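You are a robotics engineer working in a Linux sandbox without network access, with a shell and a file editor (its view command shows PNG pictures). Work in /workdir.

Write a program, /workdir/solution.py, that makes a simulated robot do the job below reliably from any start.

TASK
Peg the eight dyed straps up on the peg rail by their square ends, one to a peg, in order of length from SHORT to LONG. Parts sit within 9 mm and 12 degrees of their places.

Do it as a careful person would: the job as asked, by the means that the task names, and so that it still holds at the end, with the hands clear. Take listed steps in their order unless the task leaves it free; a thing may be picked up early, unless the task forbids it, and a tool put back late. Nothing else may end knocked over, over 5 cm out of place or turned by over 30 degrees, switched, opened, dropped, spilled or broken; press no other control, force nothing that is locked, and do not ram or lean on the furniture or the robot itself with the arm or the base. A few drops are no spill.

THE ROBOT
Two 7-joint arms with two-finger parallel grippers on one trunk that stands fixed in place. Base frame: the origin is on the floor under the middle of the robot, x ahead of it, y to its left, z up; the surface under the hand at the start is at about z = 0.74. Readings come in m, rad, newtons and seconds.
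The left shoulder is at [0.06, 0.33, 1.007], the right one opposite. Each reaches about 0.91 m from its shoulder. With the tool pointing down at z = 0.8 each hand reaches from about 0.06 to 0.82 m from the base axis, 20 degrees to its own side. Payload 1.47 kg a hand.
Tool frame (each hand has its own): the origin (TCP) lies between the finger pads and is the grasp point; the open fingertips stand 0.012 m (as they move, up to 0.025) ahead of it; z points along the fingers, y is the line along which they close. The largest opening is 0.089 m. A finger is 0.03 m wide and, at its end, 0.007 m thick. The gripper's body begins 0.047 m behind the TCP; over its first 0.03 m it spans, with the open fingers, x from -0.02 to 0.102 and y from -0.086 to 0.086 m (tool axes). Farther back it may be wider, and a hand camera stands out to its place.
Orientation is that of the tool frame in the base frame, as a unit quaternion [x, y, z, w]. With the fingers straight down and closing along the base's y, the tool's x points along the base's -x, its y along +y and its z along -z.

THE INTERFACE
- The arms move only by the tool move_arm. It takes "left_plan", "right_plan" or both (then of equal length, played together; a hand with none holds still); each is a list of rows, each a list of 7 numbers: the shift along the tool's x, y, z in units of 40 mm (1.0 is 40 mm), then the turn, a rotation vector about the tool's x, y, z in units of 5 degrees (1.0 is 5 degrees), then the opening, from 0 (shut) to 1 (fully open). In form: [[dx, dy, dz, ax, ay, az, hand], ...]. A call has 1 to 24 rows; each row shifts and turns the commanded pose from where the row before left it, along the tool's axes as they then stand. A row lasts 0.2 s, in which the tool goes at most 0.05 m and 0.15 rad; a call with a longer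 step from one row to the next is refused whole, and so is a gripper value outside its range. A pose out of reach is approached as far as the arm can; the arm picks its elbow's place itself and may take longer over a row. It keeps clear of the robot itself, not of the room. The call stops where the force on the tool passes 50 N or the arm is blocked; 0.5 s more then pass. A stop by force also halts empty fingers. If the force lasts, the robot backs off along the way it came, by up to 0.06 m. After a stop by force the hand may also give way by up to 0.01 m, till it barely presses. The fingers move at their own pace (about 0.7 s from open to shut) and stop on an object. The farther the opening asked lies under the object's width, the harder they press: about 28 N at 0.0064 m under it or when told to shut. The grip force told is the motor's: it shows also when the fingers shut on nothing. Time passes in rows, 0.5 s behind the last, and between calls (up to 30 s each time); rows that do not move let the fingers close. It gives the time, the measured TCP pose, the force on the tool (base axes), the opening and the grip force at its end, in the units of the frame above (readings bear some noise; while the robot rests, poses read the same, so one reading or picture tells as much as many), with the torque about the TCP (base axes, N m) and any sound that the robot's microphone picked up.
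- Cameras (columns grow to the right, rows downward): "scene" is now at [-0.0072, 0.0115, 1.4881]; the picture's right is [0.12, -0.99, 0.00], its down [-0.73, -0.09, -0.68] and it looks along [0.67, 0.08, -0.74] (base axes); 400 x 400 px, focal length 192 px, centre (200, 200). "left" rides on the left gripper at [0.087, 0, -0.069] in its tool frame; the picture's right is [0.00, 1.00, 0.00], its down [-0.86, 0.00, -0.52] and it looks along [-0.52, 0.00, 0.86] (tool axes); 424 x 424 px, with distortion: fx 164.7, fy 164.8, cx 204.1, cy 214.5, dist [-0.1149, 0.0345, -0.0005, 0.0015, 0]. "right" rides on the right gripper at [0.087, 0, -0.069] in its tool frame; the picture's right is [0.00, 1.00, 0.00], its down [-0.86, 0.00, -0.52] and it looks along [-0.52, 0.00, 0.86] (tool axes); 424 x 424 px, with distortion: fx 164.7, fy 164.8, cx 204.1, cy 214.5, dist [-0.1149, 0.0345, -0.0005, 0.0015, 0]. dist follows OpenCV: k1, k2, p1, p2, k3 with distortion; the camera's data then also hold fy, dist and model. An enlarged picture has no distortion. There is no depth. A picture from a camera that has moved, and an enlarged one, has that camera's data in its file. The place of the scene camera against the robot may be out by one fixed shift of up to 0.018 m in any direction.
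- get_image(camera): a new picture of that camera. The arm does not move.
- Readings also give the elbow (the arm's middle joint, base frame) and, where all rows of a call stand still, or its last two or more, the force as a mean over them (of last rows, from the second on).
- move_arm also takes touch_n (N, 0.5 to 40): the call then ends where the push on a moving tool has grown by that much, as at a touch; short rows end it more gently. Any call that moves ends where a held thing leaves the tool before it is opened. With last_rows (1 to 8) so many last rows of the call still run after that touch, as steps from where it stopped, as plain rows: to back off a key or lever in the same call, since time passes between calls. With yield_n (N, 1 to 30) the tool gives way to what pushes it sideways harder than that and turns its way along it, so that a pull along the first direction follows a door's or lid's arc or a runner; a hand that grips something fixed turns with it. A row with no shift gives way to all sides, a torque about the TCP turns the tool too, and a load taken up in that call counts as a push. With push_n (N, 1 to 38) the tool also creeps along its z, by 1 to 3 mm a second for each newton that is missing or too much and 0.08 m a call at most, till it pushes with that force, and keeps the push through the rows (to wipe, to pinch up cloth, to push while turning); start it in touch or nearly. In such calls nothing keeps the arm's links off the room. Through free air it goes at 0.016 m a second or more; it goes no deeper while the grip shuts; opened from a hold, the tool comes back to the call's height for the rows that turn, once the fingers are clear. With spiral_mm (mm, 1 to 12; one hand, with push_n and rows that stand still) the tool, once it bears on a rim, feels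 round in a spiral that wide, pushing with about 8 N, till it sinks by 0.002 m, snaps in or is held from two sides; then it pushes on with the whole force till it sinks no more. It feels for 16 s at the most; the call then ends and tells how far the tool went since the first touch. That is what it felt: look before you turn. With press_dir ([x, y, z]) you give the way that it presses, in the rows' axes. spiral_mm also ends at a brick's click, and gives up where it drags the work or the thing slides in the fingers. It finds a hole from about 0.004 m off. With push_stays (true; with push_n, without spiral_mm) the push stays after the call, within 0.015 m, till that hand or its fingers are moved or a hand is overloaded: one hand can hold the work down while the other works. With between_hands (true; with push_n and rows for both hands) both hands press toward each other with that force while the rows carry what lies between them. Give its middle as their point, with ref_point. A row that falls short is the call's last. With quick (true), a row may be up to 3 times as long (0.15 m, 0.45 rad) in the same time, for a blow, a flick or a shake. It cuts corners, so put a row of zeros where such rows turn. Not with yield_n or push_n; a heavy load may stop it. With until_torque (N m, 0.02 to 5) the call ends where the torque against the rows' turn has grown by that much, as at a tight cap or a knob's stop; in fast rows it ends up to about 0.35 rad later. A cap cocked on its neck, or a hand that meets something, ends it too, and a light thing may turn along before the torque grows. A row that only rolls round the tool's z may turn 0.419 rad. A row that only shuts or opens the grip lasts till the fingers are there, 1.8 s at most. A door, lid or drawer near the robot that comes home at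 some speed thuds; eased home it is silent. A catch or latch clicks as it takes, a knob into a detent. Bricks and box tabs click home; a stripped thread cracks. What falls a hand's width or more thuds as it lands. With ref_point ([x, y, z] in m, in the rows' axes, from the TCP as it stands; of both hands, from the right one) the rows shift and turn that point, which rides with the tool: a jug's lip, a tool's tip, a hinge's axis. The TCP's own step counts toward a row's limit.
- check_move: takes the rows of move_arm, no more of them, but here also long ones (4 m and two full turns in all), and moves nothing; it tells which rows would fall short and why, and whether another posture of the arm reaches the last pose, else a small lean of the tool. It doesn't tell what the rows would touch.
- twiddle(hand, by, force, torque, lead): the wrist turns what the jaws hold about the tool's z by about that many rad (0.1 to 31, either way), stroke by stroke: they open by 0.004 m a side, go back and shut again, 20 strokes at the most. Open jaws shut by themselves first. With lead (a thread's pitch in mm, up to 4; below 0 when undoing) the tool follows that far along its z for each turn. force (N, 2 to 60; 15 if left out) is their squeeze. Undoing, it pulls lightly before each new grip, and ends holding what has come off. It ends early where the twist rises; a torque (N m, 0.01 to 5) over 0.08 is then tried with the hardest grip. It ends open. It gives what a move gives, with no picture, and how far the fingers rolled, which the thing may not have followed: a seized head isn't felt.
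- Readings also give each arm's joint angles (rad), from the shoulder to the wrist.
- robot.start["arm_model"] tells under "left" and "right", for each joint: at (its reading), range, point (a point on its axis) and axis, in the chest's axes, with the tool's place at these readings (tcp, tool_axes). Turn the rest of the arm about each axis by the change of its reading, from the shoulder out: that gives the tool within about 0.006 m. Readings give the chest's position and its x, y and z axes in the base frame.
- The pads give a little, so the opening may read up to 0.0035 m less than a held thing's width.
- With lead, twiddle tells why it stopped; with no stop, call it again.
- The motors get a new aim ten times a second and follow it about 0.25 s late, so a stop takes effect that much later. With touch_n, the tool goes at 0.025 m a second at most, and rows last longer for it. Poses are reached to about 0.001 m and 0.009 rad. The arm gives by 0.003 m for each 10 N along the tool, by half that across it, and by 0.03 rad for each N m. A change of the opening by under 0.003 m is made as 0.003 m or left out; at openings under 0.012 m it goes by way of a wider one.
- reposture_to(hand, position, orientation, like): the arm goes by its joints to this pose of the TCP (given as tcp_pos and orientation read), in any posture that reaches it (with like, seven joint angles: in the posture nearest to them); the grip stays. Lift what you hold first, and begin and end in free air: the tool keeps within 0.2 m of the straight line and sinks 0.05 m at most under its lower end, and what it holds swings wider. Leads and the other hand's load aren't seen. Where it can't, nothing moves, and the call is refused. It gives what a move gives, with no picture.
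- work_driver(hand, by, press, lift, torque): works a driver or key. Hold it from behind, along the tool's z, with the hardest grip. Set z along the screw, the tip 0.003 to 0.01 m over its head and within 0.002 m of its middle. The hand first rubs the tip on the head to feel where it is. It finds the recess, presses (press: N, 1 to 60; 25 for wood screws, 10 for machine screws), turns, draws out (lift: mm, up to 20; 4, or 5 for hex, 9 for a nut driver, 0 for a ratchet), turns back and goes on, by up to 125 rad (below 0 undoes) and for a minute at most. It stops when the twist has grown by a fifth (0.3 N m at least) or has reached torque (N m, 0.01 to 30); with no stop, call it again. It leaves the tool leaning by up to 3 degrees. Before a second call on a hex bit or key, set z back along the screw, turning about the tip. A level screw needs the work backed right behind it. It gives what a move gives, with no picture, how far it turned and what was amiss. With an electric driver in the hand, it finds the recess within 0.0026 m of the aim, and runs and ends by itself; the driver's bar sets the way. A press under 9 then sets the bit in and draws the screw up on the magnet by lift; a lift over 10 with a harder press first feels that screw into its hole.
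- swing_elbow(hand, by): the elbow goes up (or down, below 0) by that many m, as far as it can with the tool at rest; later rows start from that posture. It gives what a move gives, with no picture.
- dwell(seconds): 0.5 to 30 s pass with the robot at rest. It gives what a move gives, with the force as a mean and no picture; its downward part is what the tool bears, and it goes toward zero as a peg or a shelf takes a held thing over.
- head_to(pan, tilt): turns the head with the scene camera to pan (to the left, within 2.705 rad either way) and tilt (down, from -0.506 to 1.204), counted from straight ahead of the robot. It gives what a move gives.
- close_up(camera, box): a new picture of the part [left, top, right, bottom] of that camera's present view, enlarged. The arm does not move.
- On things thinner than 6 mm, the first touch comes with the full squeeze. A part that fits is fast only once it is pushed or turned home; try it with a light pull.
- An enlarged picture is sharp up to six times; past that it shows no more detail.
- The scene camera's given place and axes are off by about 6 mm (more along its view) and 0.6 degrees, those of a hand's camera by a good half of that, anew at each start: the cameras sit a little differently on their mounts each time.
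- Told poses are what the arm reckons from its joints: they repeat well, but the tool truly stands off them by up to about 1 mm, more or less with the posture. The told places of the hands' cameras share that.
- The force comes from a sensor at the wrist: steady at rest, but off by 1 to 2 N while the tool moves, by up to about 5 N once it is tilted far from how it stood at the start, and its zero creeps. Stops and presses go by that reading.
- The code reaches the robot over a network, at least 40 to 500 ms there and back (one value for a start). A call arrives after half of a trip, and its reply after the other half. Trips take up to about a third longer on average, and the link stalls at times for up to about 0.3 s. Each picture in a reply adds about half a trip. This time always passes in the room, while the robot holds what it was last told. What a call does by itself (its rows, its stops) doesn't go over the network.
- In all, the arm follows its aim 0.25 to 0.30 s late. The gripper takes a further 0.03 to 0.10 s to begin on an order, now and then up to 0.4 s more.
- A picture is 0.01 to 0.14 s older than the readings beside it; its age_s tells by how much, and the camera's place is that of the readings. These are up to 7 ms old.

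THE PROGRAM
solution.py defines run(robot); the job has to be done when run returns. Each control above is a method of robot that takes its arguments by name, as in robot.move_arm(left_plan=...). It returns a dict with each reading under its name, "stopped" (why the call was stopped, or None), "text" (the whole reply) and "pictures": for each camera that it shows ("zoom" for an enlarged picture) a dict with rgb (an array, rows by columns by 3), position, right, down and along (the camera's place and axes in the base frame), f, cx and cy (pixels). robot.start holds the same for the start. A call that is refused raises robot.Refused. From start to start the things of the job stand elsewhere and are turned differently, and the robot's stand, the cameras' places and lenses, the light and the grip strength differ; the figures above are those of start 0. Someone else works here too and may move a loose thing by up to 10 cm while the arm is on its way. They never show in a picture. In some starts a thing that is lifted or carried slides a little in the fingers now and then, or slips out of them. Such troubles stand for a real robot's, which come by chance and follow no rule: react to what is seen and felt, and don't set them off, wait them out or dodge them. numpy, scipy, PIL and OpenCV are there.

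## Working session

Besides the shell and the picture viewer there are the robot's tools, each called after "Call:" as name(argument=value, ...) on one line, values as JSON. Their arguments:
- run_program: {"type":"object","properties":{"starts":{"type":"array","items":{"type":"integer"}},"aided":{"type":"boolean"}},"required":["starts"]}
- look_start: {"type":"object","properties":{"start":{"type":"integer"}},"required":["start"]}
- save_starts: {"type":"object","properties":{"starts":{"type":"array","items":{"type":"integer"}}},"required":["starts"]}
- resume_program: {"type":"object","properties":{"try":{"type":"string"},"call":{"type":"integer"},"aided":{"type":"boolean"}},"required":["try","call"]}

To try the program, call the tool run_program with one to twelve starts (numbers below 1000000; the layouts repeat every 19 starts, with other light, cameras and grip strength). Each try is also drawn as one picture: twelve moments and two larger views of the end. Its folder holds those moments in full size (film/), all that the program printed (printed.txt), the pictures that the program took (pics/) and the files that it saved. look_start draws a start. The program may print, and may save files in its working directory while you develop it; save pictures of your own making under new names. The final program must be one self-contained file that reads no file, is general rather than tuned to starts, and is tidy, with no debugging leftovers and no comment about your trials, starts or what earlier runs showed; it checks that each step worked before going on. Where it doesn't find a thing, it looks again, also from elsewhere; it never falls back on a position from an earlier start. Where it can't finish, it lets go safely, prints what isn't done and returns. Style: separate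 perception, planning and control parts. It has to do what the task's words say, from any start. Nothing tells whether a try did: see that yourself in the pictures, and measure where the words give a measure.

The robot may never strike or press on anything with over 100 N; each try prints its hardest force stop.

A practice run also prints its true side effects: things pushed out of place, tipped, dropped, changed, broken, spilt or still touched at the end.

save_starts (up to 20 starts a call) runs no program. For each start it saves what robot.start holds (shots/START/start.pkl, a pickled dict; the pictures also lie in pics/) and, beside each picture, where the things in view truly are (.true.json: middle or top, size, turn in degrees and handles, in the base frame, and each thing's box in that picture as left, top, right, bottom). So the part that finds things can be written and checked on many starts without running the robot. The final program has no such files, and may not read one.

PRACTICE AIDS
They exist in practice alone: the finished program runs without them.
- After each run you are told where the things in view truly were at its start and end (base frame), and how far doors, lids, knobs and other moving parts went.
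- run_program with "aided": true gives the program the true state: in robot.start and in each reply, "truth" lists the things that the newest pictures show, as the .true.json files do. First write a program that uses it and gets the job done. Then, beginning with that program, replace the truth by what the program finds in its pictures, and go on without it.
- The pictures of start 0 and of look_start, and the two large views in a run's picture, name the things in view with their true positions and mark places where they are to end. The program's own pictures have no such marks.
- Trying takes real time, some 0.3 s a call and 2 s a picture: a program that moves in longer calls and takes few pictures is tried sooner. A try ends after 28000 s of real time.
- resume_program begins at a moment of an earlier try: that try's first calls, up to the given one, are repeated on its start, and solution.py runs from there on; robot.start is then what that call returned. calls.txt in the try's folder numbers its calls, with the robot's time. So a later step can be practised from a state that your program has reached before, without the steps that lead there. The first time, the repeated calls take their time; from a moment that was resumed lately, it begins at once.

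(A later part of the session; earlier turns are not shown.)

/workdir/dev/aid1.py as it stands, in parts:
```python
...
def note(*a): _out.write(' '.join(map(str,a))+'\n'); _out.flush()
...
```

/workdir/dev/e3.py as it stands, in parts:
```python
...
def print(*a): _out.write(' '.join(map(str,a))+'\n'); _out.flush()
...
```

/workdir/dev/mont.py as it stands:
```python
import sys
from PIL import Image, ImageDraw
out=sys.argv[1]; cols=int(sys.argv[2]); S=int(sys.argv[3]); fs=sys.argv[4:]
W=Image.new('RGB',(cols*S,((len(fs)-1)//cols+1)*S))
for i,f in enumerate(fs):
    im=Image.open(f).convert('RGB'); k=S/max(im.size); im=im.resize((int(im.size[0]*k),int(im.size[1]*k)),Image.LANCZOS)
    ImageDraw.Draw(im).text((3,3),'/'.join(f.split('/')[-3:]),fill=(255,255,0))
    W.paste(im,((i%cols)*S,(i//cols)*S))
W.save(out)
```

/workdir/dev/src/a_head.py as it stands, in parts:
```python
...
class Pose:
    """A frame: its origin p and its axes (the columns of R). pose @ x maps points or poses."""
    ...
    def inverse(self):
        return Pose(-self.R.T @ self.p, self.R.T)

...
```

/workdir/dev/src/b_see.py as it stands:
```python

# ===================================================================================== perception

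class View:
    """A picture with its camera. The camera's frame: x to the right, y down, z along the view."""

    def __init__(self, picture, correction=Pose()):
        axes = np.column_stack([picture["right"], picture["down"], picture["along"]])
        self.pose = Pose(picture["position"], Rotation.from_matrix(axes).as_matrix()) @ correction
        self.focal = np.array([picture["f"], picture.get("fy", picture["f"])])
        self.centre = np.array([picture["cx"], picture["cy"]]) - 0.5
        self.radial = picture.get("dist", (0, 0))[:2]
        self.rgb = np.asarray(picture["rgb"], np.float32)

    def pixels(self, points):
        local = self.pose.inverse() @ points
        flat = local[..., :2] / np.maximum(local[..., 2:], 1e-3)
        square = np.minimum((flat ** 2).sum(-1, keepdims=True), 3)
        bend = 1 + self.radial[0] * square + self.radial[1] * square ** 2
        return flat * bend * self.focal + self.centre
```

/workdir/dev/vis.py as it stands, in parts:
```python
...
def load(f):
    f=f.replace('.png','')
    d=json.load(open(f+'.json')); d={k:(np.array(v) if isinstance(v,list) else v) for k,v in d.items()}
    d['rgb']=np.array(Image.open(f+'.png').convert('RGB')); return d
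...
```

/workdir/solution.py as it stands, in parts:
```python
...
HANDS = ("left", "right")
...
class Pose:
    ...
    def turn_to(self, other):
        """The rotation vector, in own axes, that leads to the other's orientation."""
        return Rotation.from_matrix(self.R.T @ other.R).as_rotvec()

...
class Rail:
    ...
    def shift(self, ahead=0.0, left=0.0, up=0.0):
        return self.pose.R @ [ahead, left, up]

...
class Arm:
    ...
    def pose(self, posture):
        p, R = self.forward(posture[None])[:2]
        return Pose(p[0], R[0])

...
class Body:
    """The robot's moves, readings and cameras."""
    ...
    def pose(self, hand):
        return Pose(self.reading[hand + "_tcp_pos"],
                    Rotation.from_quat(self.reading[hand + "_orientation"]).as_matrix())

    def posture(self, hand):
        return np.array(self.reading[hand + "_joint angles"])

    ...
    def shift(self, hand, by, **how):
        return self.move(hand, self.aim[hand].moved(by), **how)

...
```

```bash
cd /workdir && cat runs/016_start11/trace.txt | cut -c1-230; python3 dev/mont.py pics/m.png 5 380 runs/016_start11/pics/*zoom.png runs/016_start11/film/11*
```

```text
t1.3 move l [0.3438, 0.1881, 1.1478] F [-0.1, -0.1, -0.1] w 0.0358  
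t2.8 repo l [0.3335, 0.2543, 1.1556] F [-0.3, -0.2, 0.0] w 0.0358 dq 0.01 
t4.3 repo l [0.3194, 0.3034, 1.1504] F [-0.1, -0.3, -0.1] w 0.0358 dq 0.04 
t5.9 move r [0.374, -0.1158, 1.1921] F [0.0, -0.4, 0.2] w 0.0358  
t7.7 repo r [0.3192, -0.3042, 1.1501] F [0.1, 0.4, 0.2] w 0.0358 dq 0.04 
t12.1 repo l [0.5584, 0.3438, 1.1751] F [-0.7, -0.2, -1.2] w 0.0358 dq 0.01 
t14.1 repo l [0.6799, 0.17, 1.08] F [-1.2, 0.4, -1.2] w 0.0358 dq 0.08 
t16.4 repo l [0.5571, 0.347, 1.1775] F [-0.9, -0.2, -1.5] w 0.0358 dq 0.03 
t18.1 repo l [0.3196, 0.3036, 1.1499] F [-0.1, -0.1, -0.5] w 0.0358 dq 0.04 
t19.7 repo r [0.5572, -0.2965, 1.1726] F [-0.2, -0.2, -0.2] w 0.0358 dq 0.01 
t22.2 repo r [0.6795, -0.0711, 1.0812] F [-0.1, -0.1, 0.4] w 0.0358 dq 0.06 
t25.2 repo r [0.5554, -0.298, 1.1722] F [-0.1, 0.0, 0.3] w 0.0358 dq 0.02 
t27.7 repo r [0.3203, -0.3037, 1.1498] F [0.0, 0.0, -0.1] w 0.0358 dq 0.04 
===== 0
t29.2 move l [0.3194, 0.3038, 1.1499] F [-0.2, 0.1, -0.1] w 0.0358  
t31.0 repo l [0.5159, 0.1706, 1.0707] F [-0.3, 0.0, -0.1] w 0.0358 dq 0.06 
t33.5 repo l [0.5939, -0.0226, 0.8429] F [-0.2, 0.1, -0.1] w 0.0358 dq 0.01 
t36.0 move l [0.5942, -0.0224, 0.7978] F [-0.2, 0.2, -0.2] w 0.0358  
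t37.7 move l [0.5943, -0.0232, 0.7729] F [0.1, 0.3, -0.1] w 0.0358  
t39.0 move l [0.5943, -0.0232, 0.7728] F [-0.1, 0.2, -0.2] w 0.0189  
t40.2 move l [0.5942, -0.0227, 0.7982] F [0.1, 0.0, -0.5] w 0.0189  
t41.1 move l [0.5941, -0.0229, 0.7977] F [0.0, 0.1, -0.2] w 0.0189  
t42.8 move l [0.5933, -0.0228, 0.8577] F [-0.2, 0.1, -0.5] w 0.0189  
t44.4 repo l [0.6335, 0.0079, 0.8393] F [-0.2, 0.1, -0.3] w 0.0189 dq 0.04 
t46.0 repo l [0.6567, 0.0781, 0.8804] F [-1.1, 0.4, -0.9] w 0.0189 dq 0.08 
t47.5 repo l [0.7046, 0.1814, 0.8607] F [-1.2, 0.2, -1.4] w 0.0189 dq 0.02 
t48.9 repo l [0.71, 0.2486, 0.968] F [-1.6, 0.5, -2.2] w 0.0189 dq 0.02 
t50.0 repo l [0.7164, 0.2606, 0.9749] F [-1.8, 1.0, -2.0] w 0.0189 dq 0.02 
held {'name': 'black dyed short strap', 'centre': [0.729, 0.26, 0.967], 'size': [0.019, 0.11, 0.003], 'yaw': -90.0, 'tilt': 90, 'foot_top_z': [0.912, 1.022]} exp [0.7297 0.2606 0.9665] []
t51.8 move r [0.3202, -0.3038, 1.1499] F [-0.2, 0.1, 0.1] w 0.0  
t53.5 repo r [0.5477, -0.1638, 1.1866] F [0.2, -0.2, 0.3] w 0.0 dq 0.02 
t56.0 repo r [0.6867, 0.0329, 1.1634] F [-0.2, 0.0, 0.3] w 0.0 dq 0.02 
t57.7 repo r [0.6883, 0.2309, 1.0806] F [-0.3, 0.1, 0.4] w 0.0 dq 0.15 
t60.0 move r [0.7388, 0.2497, 1.0629] F [-0.2, -0.1, 0.2] w 0.0  
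t62.3 move r [0.7478, 0.2506, 1.0626] F [-1.4, 0.4, 0.6] w 0.0  stopped in row 8 (right hand): the force on the tool changed by as much as was asked; the commanded pose now lies on the row's line, as far along as t
tail at [ 0.0019  0.0013 -0.0004]
t63.6 move r [0.7519, 0.2527, 1.0653] F [-10.6, 0.7, 0.9] w 0.0  
t64.9 move l [0.7308, 0.26, 0.9386] F [-1.9, 0.3, -2.2] w 0.0189  
t66.2 move l [0.7603, 0.26, 0.9392] F [-1.8, 0.4, -2.3] w 0.0189  
t67.7 move l [0.7612, 0.2602, 0.9441] F [-1.3, 0.4, -5.3] w 0.0189  stopped in row 2 (left hand): the force on the tool changed by as much as was asked; the commanded pose now lies on the row's line, as far along as th
SETBACK the left hand met something
```

View /workdir/pics/m.png

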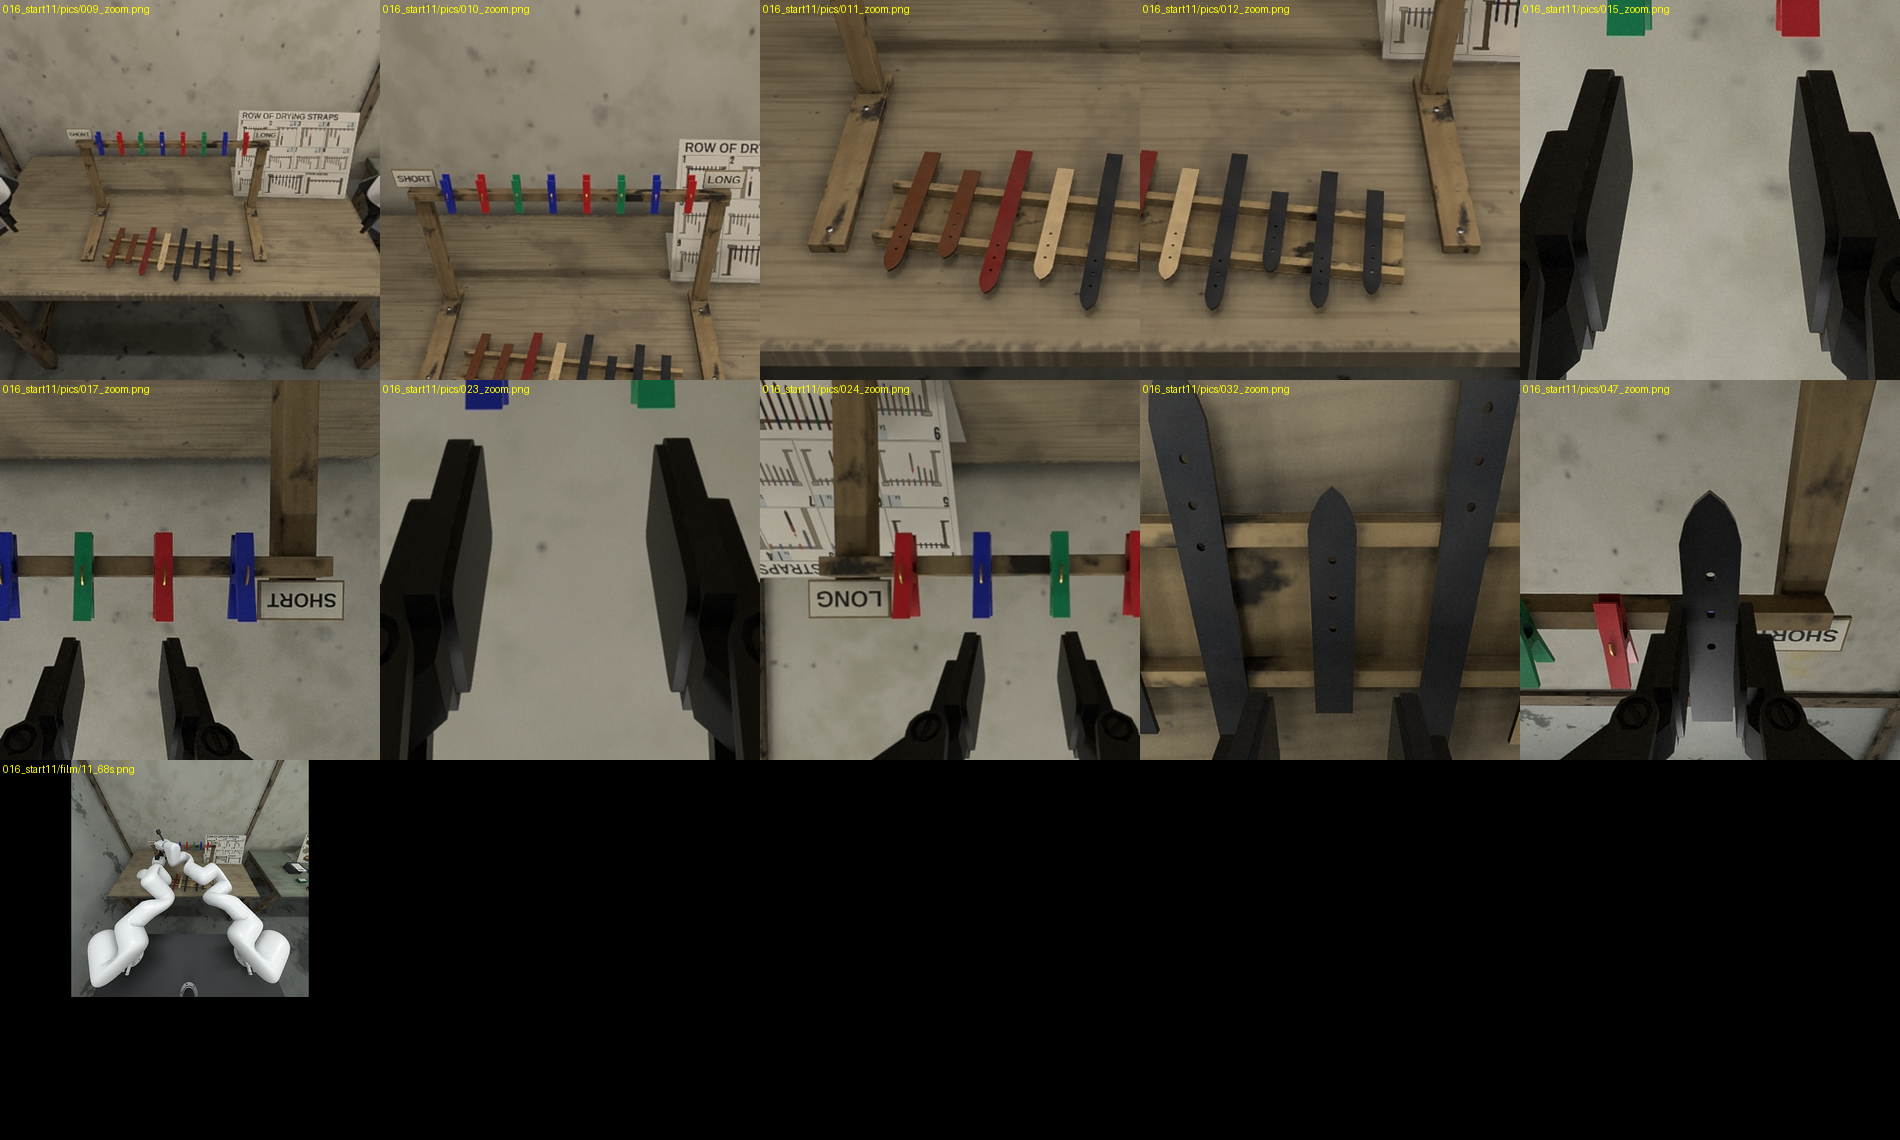

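```bash
cd /workdir && tail -9 runs/016_start11/calls.txt; cat > dev/e4.py <<'EOF'
def run(robot):
    b=Body(robot); h='right'; b.opening={k:0 for k in HANDS}; p0=b.pose(h)
    def show(tag):
        r=b.reading; T=robot.close_up(camera='left',box=[134,225,274,365])['truth']
        note(tag,'aim',((b.aim[h].p-p0.p)*1000).round(1),'at',((b.pose(h).p-p0.p)*1000).round(1),'rot',np.degrees(p0.turn_to(b.pose(h))).round(1),b.posture(h),[t['now'] for t in T if 'first' in t['name']],[l for l in r['text'].split('\n') if not l.startswith(('left_','right_','chest','head','time'))])
    note(b.posture(h))
    for k in range(7):
        b.shift(h,[0.005,0,0]); show('x')
    for k in range(3):
        b.shift(h,[0.003,-0.0037,0]); show('t')
EOF
cat dev/src/[a-e]_*.py dev/aid1.py dev/e4.py > solution.py
```

```text
41 53.5 s reposture_to
42 56.0 s reposture_to
43 57.7 s reposture_to
44 60.0 s move_arm
45 62.3 s move_arm
46 63.6 s move_arm
47 64.9 s move_arm
48 66.2 s move_arm
49 67.7 s move_arm
```

Call:
resume_program(try="016_start11", call=45, aided=true)

```text
start 11: the program crashed; ended at 62 s after 0 calls; force stops 0; side effects: pr jaw1 is still touched; pr strap1 is still touched; picture: runs/017_start11/film.png
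truly, at the start (base frame, m): black dyed short strap middle [0.586, -0.022, 0.759], turned -97.0 degrees; brown dyed short strap middle [0.611, 0.184, 0.759], turned -97.0 degrees; black dyed short strap middle [0.574, -0.126, 0.759], turned -97.0 degrees; beige dyed short strap middle [0.598, 0.081, 0.759], turned -97.0 degrees; brown dyed short strap middle [0.617, 0.236, 0.759], turned -97.0 degrees; black dyed short strap middle [0.58, -0.074, 0.759], turned -97.0 degrees; red dyed short strap middle [0.604, 0.133, 0.759], turned -97.0 degrees; black dyed short strap middle [0.592, 0.029, 0.759], turned -97.0 degrees; seventh rail peg jaw middle [0.775, -0.1, 1.022], turned to -0.0 degrees (shut 0.0, open 27.0); eighth rail peg jaw middle [0.775, -0.16, 1.022], turned to -0.0 degrees (shut 0.0, open 27.0); sixth rail peg jaw middle [0.775, -0.04, 1.022], turned to -0.0 degrees (shut 0.0, open 27.0); second rail peg jaw middle [0.775, 0.2, 1.022], turned to -0.0 degrees (shut 0.0, open 27.0)
truly, at the end (base frame, m): black dyed short strap middle [0.729, 0.26, 0.967], turned -90.0 degrees; brown dyed short strap middle [0.611, 0.184, 0.759], turned -97.0 degrees; black dyed short strap middle [0.574, -0.126, 0.759], turned -97.0 degrees; beige dyed short strap middle [0.598, 0.081, 0.759], turned -97.0 degrees; brown dyed short strap middle [0.617, 0.236, 0.759], turned -97.0 degrees; black dyed short strap middle [0.58, -0.074, 0.759], turned -97.0 degrees; red dyed short strap middle [0.604, 0.133, 0.759], turned -97.0 degrees; black dyed short strap middle [0.592, 0.029, 0.759], turned -97.0 degrees; first rail peg jaw middle [0.775, 0.26, 1.022], turned to -0.0 degrees (shut 0.0, open 27.0); second rail peg jaw middle [0.775, 0.2, 1.022], turned to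 -0.0 degrees (shut 0.0, open 27.0); third rail peg jaw middle [0.775, 0.14, 1.022], turned to -0.0 degrees (shut 0.0, open 27.0); fourth rail peg jaw middle [0.775, 0.08, 1.022], turned to -0.0 degrees (shut 0.0, open 27.0); fifth rail peg jaw middle [0.775, 0.02, 1.022], turned to -0.0 degrees (shut 0.0, open 27.0); sixth rail peg jaw middle [0.775, -0.04, 1.022], turned to -0.0 degrees (shut 0.0, open 27.0); strap rest middle [0.595, 0.055, 0.749], turned -97.0 degrees; seventh rail peg jaw middle [0.775, -0.1, 1.022], turned to -0.0 degrees (shut 0.0, open 27.0)
truly, parts that move: seventh rail peg jaw turns from 0 (shut) to 27 (open) degrees: -0 at the start, -0 to -0 on the way, -0 at the end; eighth rail peg jaw turns from 0 (shut) to 27 (open) degrees: -0 at the start, -0 to -0 on the way, -0 at the end; sixth rail peg jaw turns from 0 (shut) to 27 (open) degrees: -0 at the start, -0 to -0 on the way, -0 at the end; second rail peg jaw turns from 0 (shut) to 27 (open) degrees: -0 at the start, -0 to -0 on the way, -0 at the end; first rail peg jaw turns from 0 (shut) to 27 (open) degrees: -0 at the start, -0 to -0 on the way, -0 at the end; third rail peg jaw turns from 0 (shut) to 27 (open) degrees: -0 at the start, -0 to -0 on the way, -0 at the end; fourth rail peg jaw turns from 0 (shut) to 27 (open) degrees: -0 at the start, -0 to -0 on the way, -0 at the end; fifth rail peg jaw turns from 0 (shut) to 27 (open) degrees: -0 at the start, -0 to -0 on the way, -0 at the end
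Traceback (most recent call last):
  File "solution.py", line 638, in run
    b=Body(robot); h='right'; b.opening={k:0 for k in HANDS}; p0=b.pose(h)
  File "solution.py", line 430, in __init__
    self.mount = {hand: self.pose(hand).inverse() @ self.cameras[hand].pose for hand in HANDS}
                                                    ~~~~~~~~~~~~^^^^^^
KeyError: 'left'
```

```bash
cd /workdir && cat runs/017_start11/trace.txt | cut -c1-400
```

```text
(no output)
```

```bash
cd /workdir && python3 - <<'EOF'
import pickle,sys
exec(open('dev/src/a_head.py').read()+open('dev/src/b_see.py').read())
M={}
for h in HANDS:
    P=[];Rs=[]
    for s in range(19):
        st=pickle.load(open(f'shots/{s}/start.pkl','rb'))
        m=Pose(st[h+'_tcp_pos'],Rotation.from_quat(st[h+'_orientation']).as_matrix()).inverse()@View(st['pictures'][h]).pose; P.append(m.p); Rs.append(m.R)
    R=Rotation.from_matrix(Rs); M[h]=(np.mean(P,0).round(5).tolist(),R.mean().as_quat().round(5).tolist()); print(h,M[h],np.std(P,0),(R*R.mean().inv()).magnitude().max())
open('dev/resume.py','w').write(f'''
def fake_start(robot):
    st=robot.start; M={M}
    for h in HANDS:
        c=Pose(st[h+'_tcp_pos'],Rotation.from_quat(st[h+'_orientation']).as_matrix())@Pose(M[h][0],Rotation.from_quat(M[h][1]).as_matrix())
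        st['pictures'][h]=dict(position=c.p,right=c.R[:,0],down=c.R[:,1],along=c.R[:,2],f=164.7,fy=164.8,cx=204.1,cy=214.5,dist=np.array([-0.1149,0.0345,0,0,0]),rgb=np.zeros((424,424,3),np.uint8))
    st['pictures']['scene']=robot.get_image(camera='scene')['pictures']['scene']
''')
EOF
sed -i 's/^    b=Body(robot); h=/    fake_start(robot); b=Body(robot); h=/' dev/e4.py; cat dev/src/[a-e]_*.py dev/aid1.py dev/resume.py dev/e4.py > solution.py
```

```text
left ([0.0875, 0.00078, -0.07082], [0.18976, 0.18986, -0.68116, -0.68115]) [0.00029677 0.00017031 0.00016642] 0.0032486436772041828
right ([0.08577, -0.00133, -0.06964], [0.18993, 0.18986, -0.68111, -0.68115]) [0.00017332 0.00017613 0.00018841] 0.0029204717937082055
```

Call:
resume_program(try="016_start11", call=45, aided=true)

```text
start 11: the program ran to its end; ended at 75 s after 21 calls; force stops 0; side effects: pr jaw1 is still touched; pr strap1 is still touched; picture: runs/018_start11/film.png
truly, at the start (base frame, m): black dyed short strap middle [0.586, -0.022, 0.759], turned -97.0 degrees; brown dyed short strap middle [0.611, 0.184, 0.759], turned -97.0 degrees; black dyed short strap middle [0.574, -0.126, 0.759], turned -97.0 degrees; beige dyed short strap middle [0.598, 0.081, 0.759], turned -97.0 degrees; brown dyed short strap middle [0.617, 0.236, 0.759], turned -97.0 degrees; black dyed short strap middle [0.58, -0.074, 0.759], turned -97.0 degrees; red dyed short strap middle [0.604, 0.133, 0.759], turned -97.0 degrees; black dyed short strap middle [0.592, 0.029, 0.759], turned -97.0 degrees; seventh rail peg jaw middle [0.775, -0.1, 1.022], turned to -0.0 degrees (shut 0.0, open 27.0); eighth rail peg jaw middle [0.775, -0.16, 1.022], turned to -0.0 degrees (shut 0.0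, open 27.0); sixth rail peg jaw middle [0.775, -0.04, 1.022], turned to -0.0 degrees (shut 0.0, open 27.0); second rail peg jaw middle [0.775, 0.2, 1.022], turned to -0.0 degrees (shut 0.0, open 27.0)
truly, at the end (base frame, m): black dyed short strap middle [0.729, 0.26, 0.967], turned -90.0 degrees; black dyed short strap middle [0.574, -0.126, 0.759], turned -97.0 degrees; beige dyed short strap middle [0.598, 0.081, 0.759], turned -97.0 degrees; black dyed short strap middle [0.58, -0.074, 0.759], turned -97.0 degrees; red dyed short strap middle [0.604, 0.133, 0.759], turned -97.0 degrees; black dyed short strap middle [0.592, 0.029, 0.759], turned -97.0 degrees; second rail peg jaw middle [0.775, 0.2, 1.022], turned to -0.0 degrees (shut 0.0, open 27.0); third rail peg jaw middle [0.775, 0.14, 1.022], turned to -0.0 degrees (shut 0.0, open 27.0); fourth rail peg jaw middle [0.775, 0.08, 1.022], turned to -0.0 degrees (shut 0.0, open 27.0); fifth rail peg jaw middle [0.775, 0.02, 1.022], turned to -0.0 degrees (shut 0.0, open 27.0); sixth rail peg jaw middle [0.775, -0.04, 1.022], turned to -0.0 degrees (shut 0.0, open 27.0); strap rest middle [0.595, 0.055, 0.749], turned -97.0 degrees; seventh rail peg jaw middle [0.775, -0.1, 1.022], turned to -0.0 degrees (shut 0.0, open 27.0)
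truly, parts that move: seventh rail peg jaw turns from 0 (shut) to 27 (open) degrees: -0 at the start, -0 to -0 on the way, -0 at the end; eighth rail peg jaw turns from 0 (shut) to 27 (open) degrees: -0 at the start, -0 to -0 on the way, -0 at the end; sixth rail peg jaw turns from 0 (shut) to 27 (open) degrees: -0 at the start, -0 to -0 on the way, -0 at the end; second rail peg jaw turns from 0 (shut) to 27 (open) degrees: -0 at the start, -0 to -0 on the way, -0 at the end; first rail peg jaw turns from 0 (shut) to 27 (open) degrees: -0 at the start, -0 to 16 on the way, 16 at the end; third rail peg jaw turns from 0 (shut) to 27 (open) degrees: -0 at the start, -0 to -0 on the way, -0 at the end; fourth rail peg jaw turns from 0 (shut) to 27 (open) degrees: -0 at the start, -0 to -0 on the way, -0 at the end; fifth rail peg jaw turns from 0 (shut) to 27 (open) degrees: -0 at the start, -0 to -0 on the way, -0 at the end
```

```bash
cd /workdir && cat runs/018_start11/trace.txt | cut -c1-400
```

```text
[ 0.759  1.201 -0.115  0.639  0.251 -0.019 -0.145]
t63.5 move r [0.7506, 0.2509, 1.063] F [-10.0, -3.3, -0.5] w 0.0  
x aim [5. 0. 0.] at [2.8 0.4 0.4] rot [ 0.1 -0.1  0.1] [ 0.75   1.237 -0.117  0.567  0.244  0.017 -0.136] [2.1] ["right joints allow a turn about the tool's z of: [3.491, -3.491]"]
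t64.7 move r [0.7514, 0.253, 1.0645] F [-10.5, 2.7, 0.8] w 0.0  
x aim [10.  0.  0.] at [3.6 2.5 1.9] rot [0.7 0.1 0.2] [ 0.712  1.363 -0.054  0.333  0.065  0.12  -0.01 ] [3.9] ["right joints allow a turn about the tool's z of: [0.0, 0.0]"]
t65.9 move r [0.7515, 0.253, 1.0645] F [-10.8, 2.7, 0.9] w 0.0  
x aim [15.  0.  0.] at [3.7 2.5 1.9] rot [0.7 0.2 0.3] [ 0.71   1.365 -0.049  0.332  0.065  0.119 -0.016] [4.0] ['right hand out of reach, approached as far as the arm can: row 1 (row 1: the arm is stretched; short by 0.007 m and 0.0 rad)', "right joints allow a turn about the tool's z of: [3.142, -3.316]"]
t67.1 move r [0.7524, 0.2529, 1.0648] F [-10.9, 3.4, 1.2] w 0.0  
x aim [20.  0.  0.] at [4.6 2.4 2.2] rot [0.8 0.2 0.3] [ 0.705  1.321 -0.017  0.41   0.028  0.082 -0.009] [4.9] ['right hand out of reach, approached as far as the arm can: row 1 (row 1: the arm is stretched; short by 0.004 m and 0.0 rad)', "right joints allow a turn about the tool's z of: [3.142, -3.142]"]
t68.3 move r [0.7525, 0.2527, 1.0649] F [-11.0, 4.7, 1.2] w 0.0  
x aim [25.  0.  0.] at [4.7 2.2 2.3] rot [0.9 0.1 0.2] [ 0.703  1.34  -0.014  0.374  0.031  0.101 -0.016] [4.8] ['right hand out of reach, approached as far as the arm can: row 1 (row 1: the arm is stretched; short by 0.004 m and 0.0 rad)', "right joints allow a turn about the tool's z of: [3.142, -3.142]"]
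t69.6 move r [0.7525, 0.2527, 1.0649] F [-11.1, 4.4, 0.9] w 0.0  
x aim [30.  0.  0.] at [4.7 2.2 2.3] rot [0.8 0.2 0.3] [ 0.703  1.34  -0.012  0.374  0.031  0.101 -0.017] [4.8] ['right hand out of reach, approached as far as the arm can: row 1 (row 1: the arm is stretched; short by 0.005 m and 0.0 rad)', "right joints allow a turn about the tool's z of: [3.142, -3.142]"]
t70.8 move r [0.7526, 0.2526, 1.0649] F [-11.3, 6.0, 2.0] w 0.0  
x aim [35.  0.  0.] at [4.8 2.1 2.3] rot [1.  0.3 0.4] [ 0.7    1.314  0.003  0.426  0.023  0.073 -0.023] [5.0] ['right hand out of reach, approached as far as the arm can: row 1 (row 1: the arm is stretched; short by 0.004 m and 0.0 rad)', "right joints allow a turn about the tool's z of: [3.142, -3.142]"]
t72.0 move r [0.7546, 0.2496, 1.0655] F [-12.0, 6.9, 2.1] w 0.0  
t aim [38.  -3.7  0. ] at [ 6.8 -0.9  2.9] rot [1.2 0.3 0.3] [ 0.693  1.351  0.023  0.356  0.019  0.105 -0.037] [8.8] ["right joints allow a turn about the tool's z of: [3.142, -3.142]"]
t73.2 move r [0.7576, 0.2464, 1.066] F [-13.6, 6.9, 3.0] w 0.0  
t aim [41.  -7.4  0. ] at [ 9.8 -4.1  3.4] rot [1.2 0.3 0.3] [ 0.684  1.346  0.042  0.365  0.019  0.101 -0.056] [13.4] ["right joints allow a turn about the tool's z of: [3.142, -3.142]"]
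t74.5 move r [0.7591, 0.2441, 1.066] F [-15.1, 9.1, 3.4] w 0.0  
t aim [ 44.  -11.1   0. ] at [11.3 -6.4  3.4] rot [1.4 0.3 0.5] [ 0.679  1.356  0.063  0.342  0.023  0.113 -0.077] [16.0] ["right joints allow a turn about the tool's z of: [3.142, -3.142]"]
```

```bash
cd /workdir && ls && ls dev dev/src runs && cat dev/src/a_head.py dev/src/b_see.py
```

```text
dev
pics
runs
shots
solution.py
start0
dev:
aid1.py
base.py
e1.py
e2.py
e3.py
e4.py
kin.py
lib0.py
mont.py
resume.py
src
sumtr.py
t1.py
t2.py
t3.py
t4.py
t5.py
t6.py
t7.py
t8.py
truth.py
vis.py

dev/src:
a_head.py
b_see.py
c_plan.py
d_ctl.py
e_job.py

runs:
002_start0
003_start18
004_start18
005_start18
006_start18
007_start18
008_start11
008_start3
009_start11
009_start3
010_start3
011_start11
012_start3
013_start3
014_start3
015_start3
016_start11
017_start11
018_start11
"""Peg eight straps up on a rail by their square ends, in order of length from SHORT to LONG.

One hand takes a strap by its edges and holds it upright under its peg. The other presses the peg
open; the strap is raised into it, and let go once a light pull shows that the peg holds it.
Lengths are in metres, angles in radians and forces in newtons.
"""
from dataclasses import dataclass, replace
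from itertools import product

import cv2
import numpy as np
from scipy import ndimage
from scipy.optimize import least_squares
from scipy.spatial.transform import Rotation

HANDS = ("left", "right")
OTHER = {"left": "right", "right": "left"}
SIDE = {"left": 1, "right": -1}
UP = np.array([0.0, 0.0, 1.0])

TABLE = 0.74
COUNT = 8
STRAP_WIDTH, STRAP_THICKNESS = 0.019, 0.003
REST_HEIGHT = 0.018             # of the ribs that the straps lie on
PEG_PITCH, PEG_WIDTH = 0.06, 0.013
PEG_TIP = (-0.0048, -0.035)     # lower front edge of a peg: (ahead of, above) its hinge
PEG_TAIL = (-0.0115, 0.032)     # upper front edge
SEAT = (-0.001, -0.0135)        # square end of a strap that is pegged up

FULL_OPENING, OPENING = 0.089, 0.036
FINGER_AHEAD, FINGER_WIDTH, FINGER_THICKNESS = 0.024, 0.03, 0.007


class Setback(Exception):
    """A step did not work out."""


# ======================================================================================= geometry

class Pose:
    """A frame: its origin p and its axes (the columns of R). pose @ x maps points or poses."""

    def __init__(self, p=(0, 0, 0), R=np.eye(3)):
        self.p, self.R = np.array(p, float), np.array(R, float)

    def __matmul__(self, other):
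        if isinstance(other, Pose):
            return Pose(self @ other.p, self.R @ other.R)
        return np.asarray(other) @ self.R.T + self.p

    def inverse(self):
        return Pose(-self.R.T @ self.p, self.R.T)

    def moved(self, shift):
        return Pose(self.p + shift, self.R)

    def turn_to(self, other):
        """The rotation vector, in own axes, that leads to the other's orientation."""
        return Rotation.from_matrix(self.R.T @ other.R).as_rotvec()

    def toward(self, other, share):
        return (self @ turned(*self.turn_to(other) * share)).moved((other.p - self.p) * share)


def turned(x=0.0, y=0.0, z=0.0):
    return Pose(R=Rotation.from_rotvec([x, y, z]).as_matrix())


def norm(v):
    return np.linalg.norm(v, axis=-1)


def unit(v):
    return v / (norm(v)[..., None] + 1e-12)


DOWN = turned(y=np.pi)


@dataclass
class Strap:
    """Its frame lies in the middle of the square end: x runs to the point, z into the face."""
    pose: Pose
    length: float

    def at(self, share):
        return self.pose @ np.multiply.outer(share, [self.length, 0, 0])


@dataclass
class Rail:
    """Its frame lies amid the pegs' hinges: x away from the robot, y to the left, z up."""
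    pose: Pose

    def peg(self, index, point=(0, 0)):
        """A point (ahead of, above) the hinge of a peg; pegs count from the left."""
        return self.pose @ [point[0], ((COUNT - 1) / 2 - index) * PEG_PITCH, point[1]]

    def shift(self, ahead=0.0, left=0.0, up=0.0):
        return self.pose.R @ [ahead, left, up]

    def seat(self, index):
        """The pose of a strap that hangs in this peg."""
        return Pose(self.peg(index, SEAT), self.pose.R @ turned(y=np.pi / 2).R)

    def depth(self, points):
        """How far points lie behind the plane that the straps hang in."""
        return (points - self.pose.p) @ self.pose.R[:, 0]


# ===================================================================================== perception

class View:
    """A picture with its camera. The camera's frame: x to the right, y down, z along the view."""

    def __init__(self, picture, correction=Pose()):
        axes = np.column_stack([picture["right"], picture["down"], picture["along"]])
        self.pose = Pose(picture["position"], Rotation.from_matrix(axes).as_matrix()) @ correction
        self.focal = np.array([picture["f"], picture.get("fy", picture["f"])])
        self.centre = np.array([picture["cx"], picture["cy"]]) - 0.5
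        self.radial = picture.get("dist", (0, 0))[:2]
        self.rgb = np.asarray(picture["rgb"], np.float32)

    def pixels(self, points):
        local = self.pose.inverse() @ points
        flat = local[..., :2] / np.maximum(local[..., 2:], 1e-3)
        square = np.minimum((flat ** 2).sum(-1, keepdims=True), 3)
        bend = 1 + self.radial[0] * square + self.radial[1] * square ** 2
        return flat * bend * self.focal + self.centre
```

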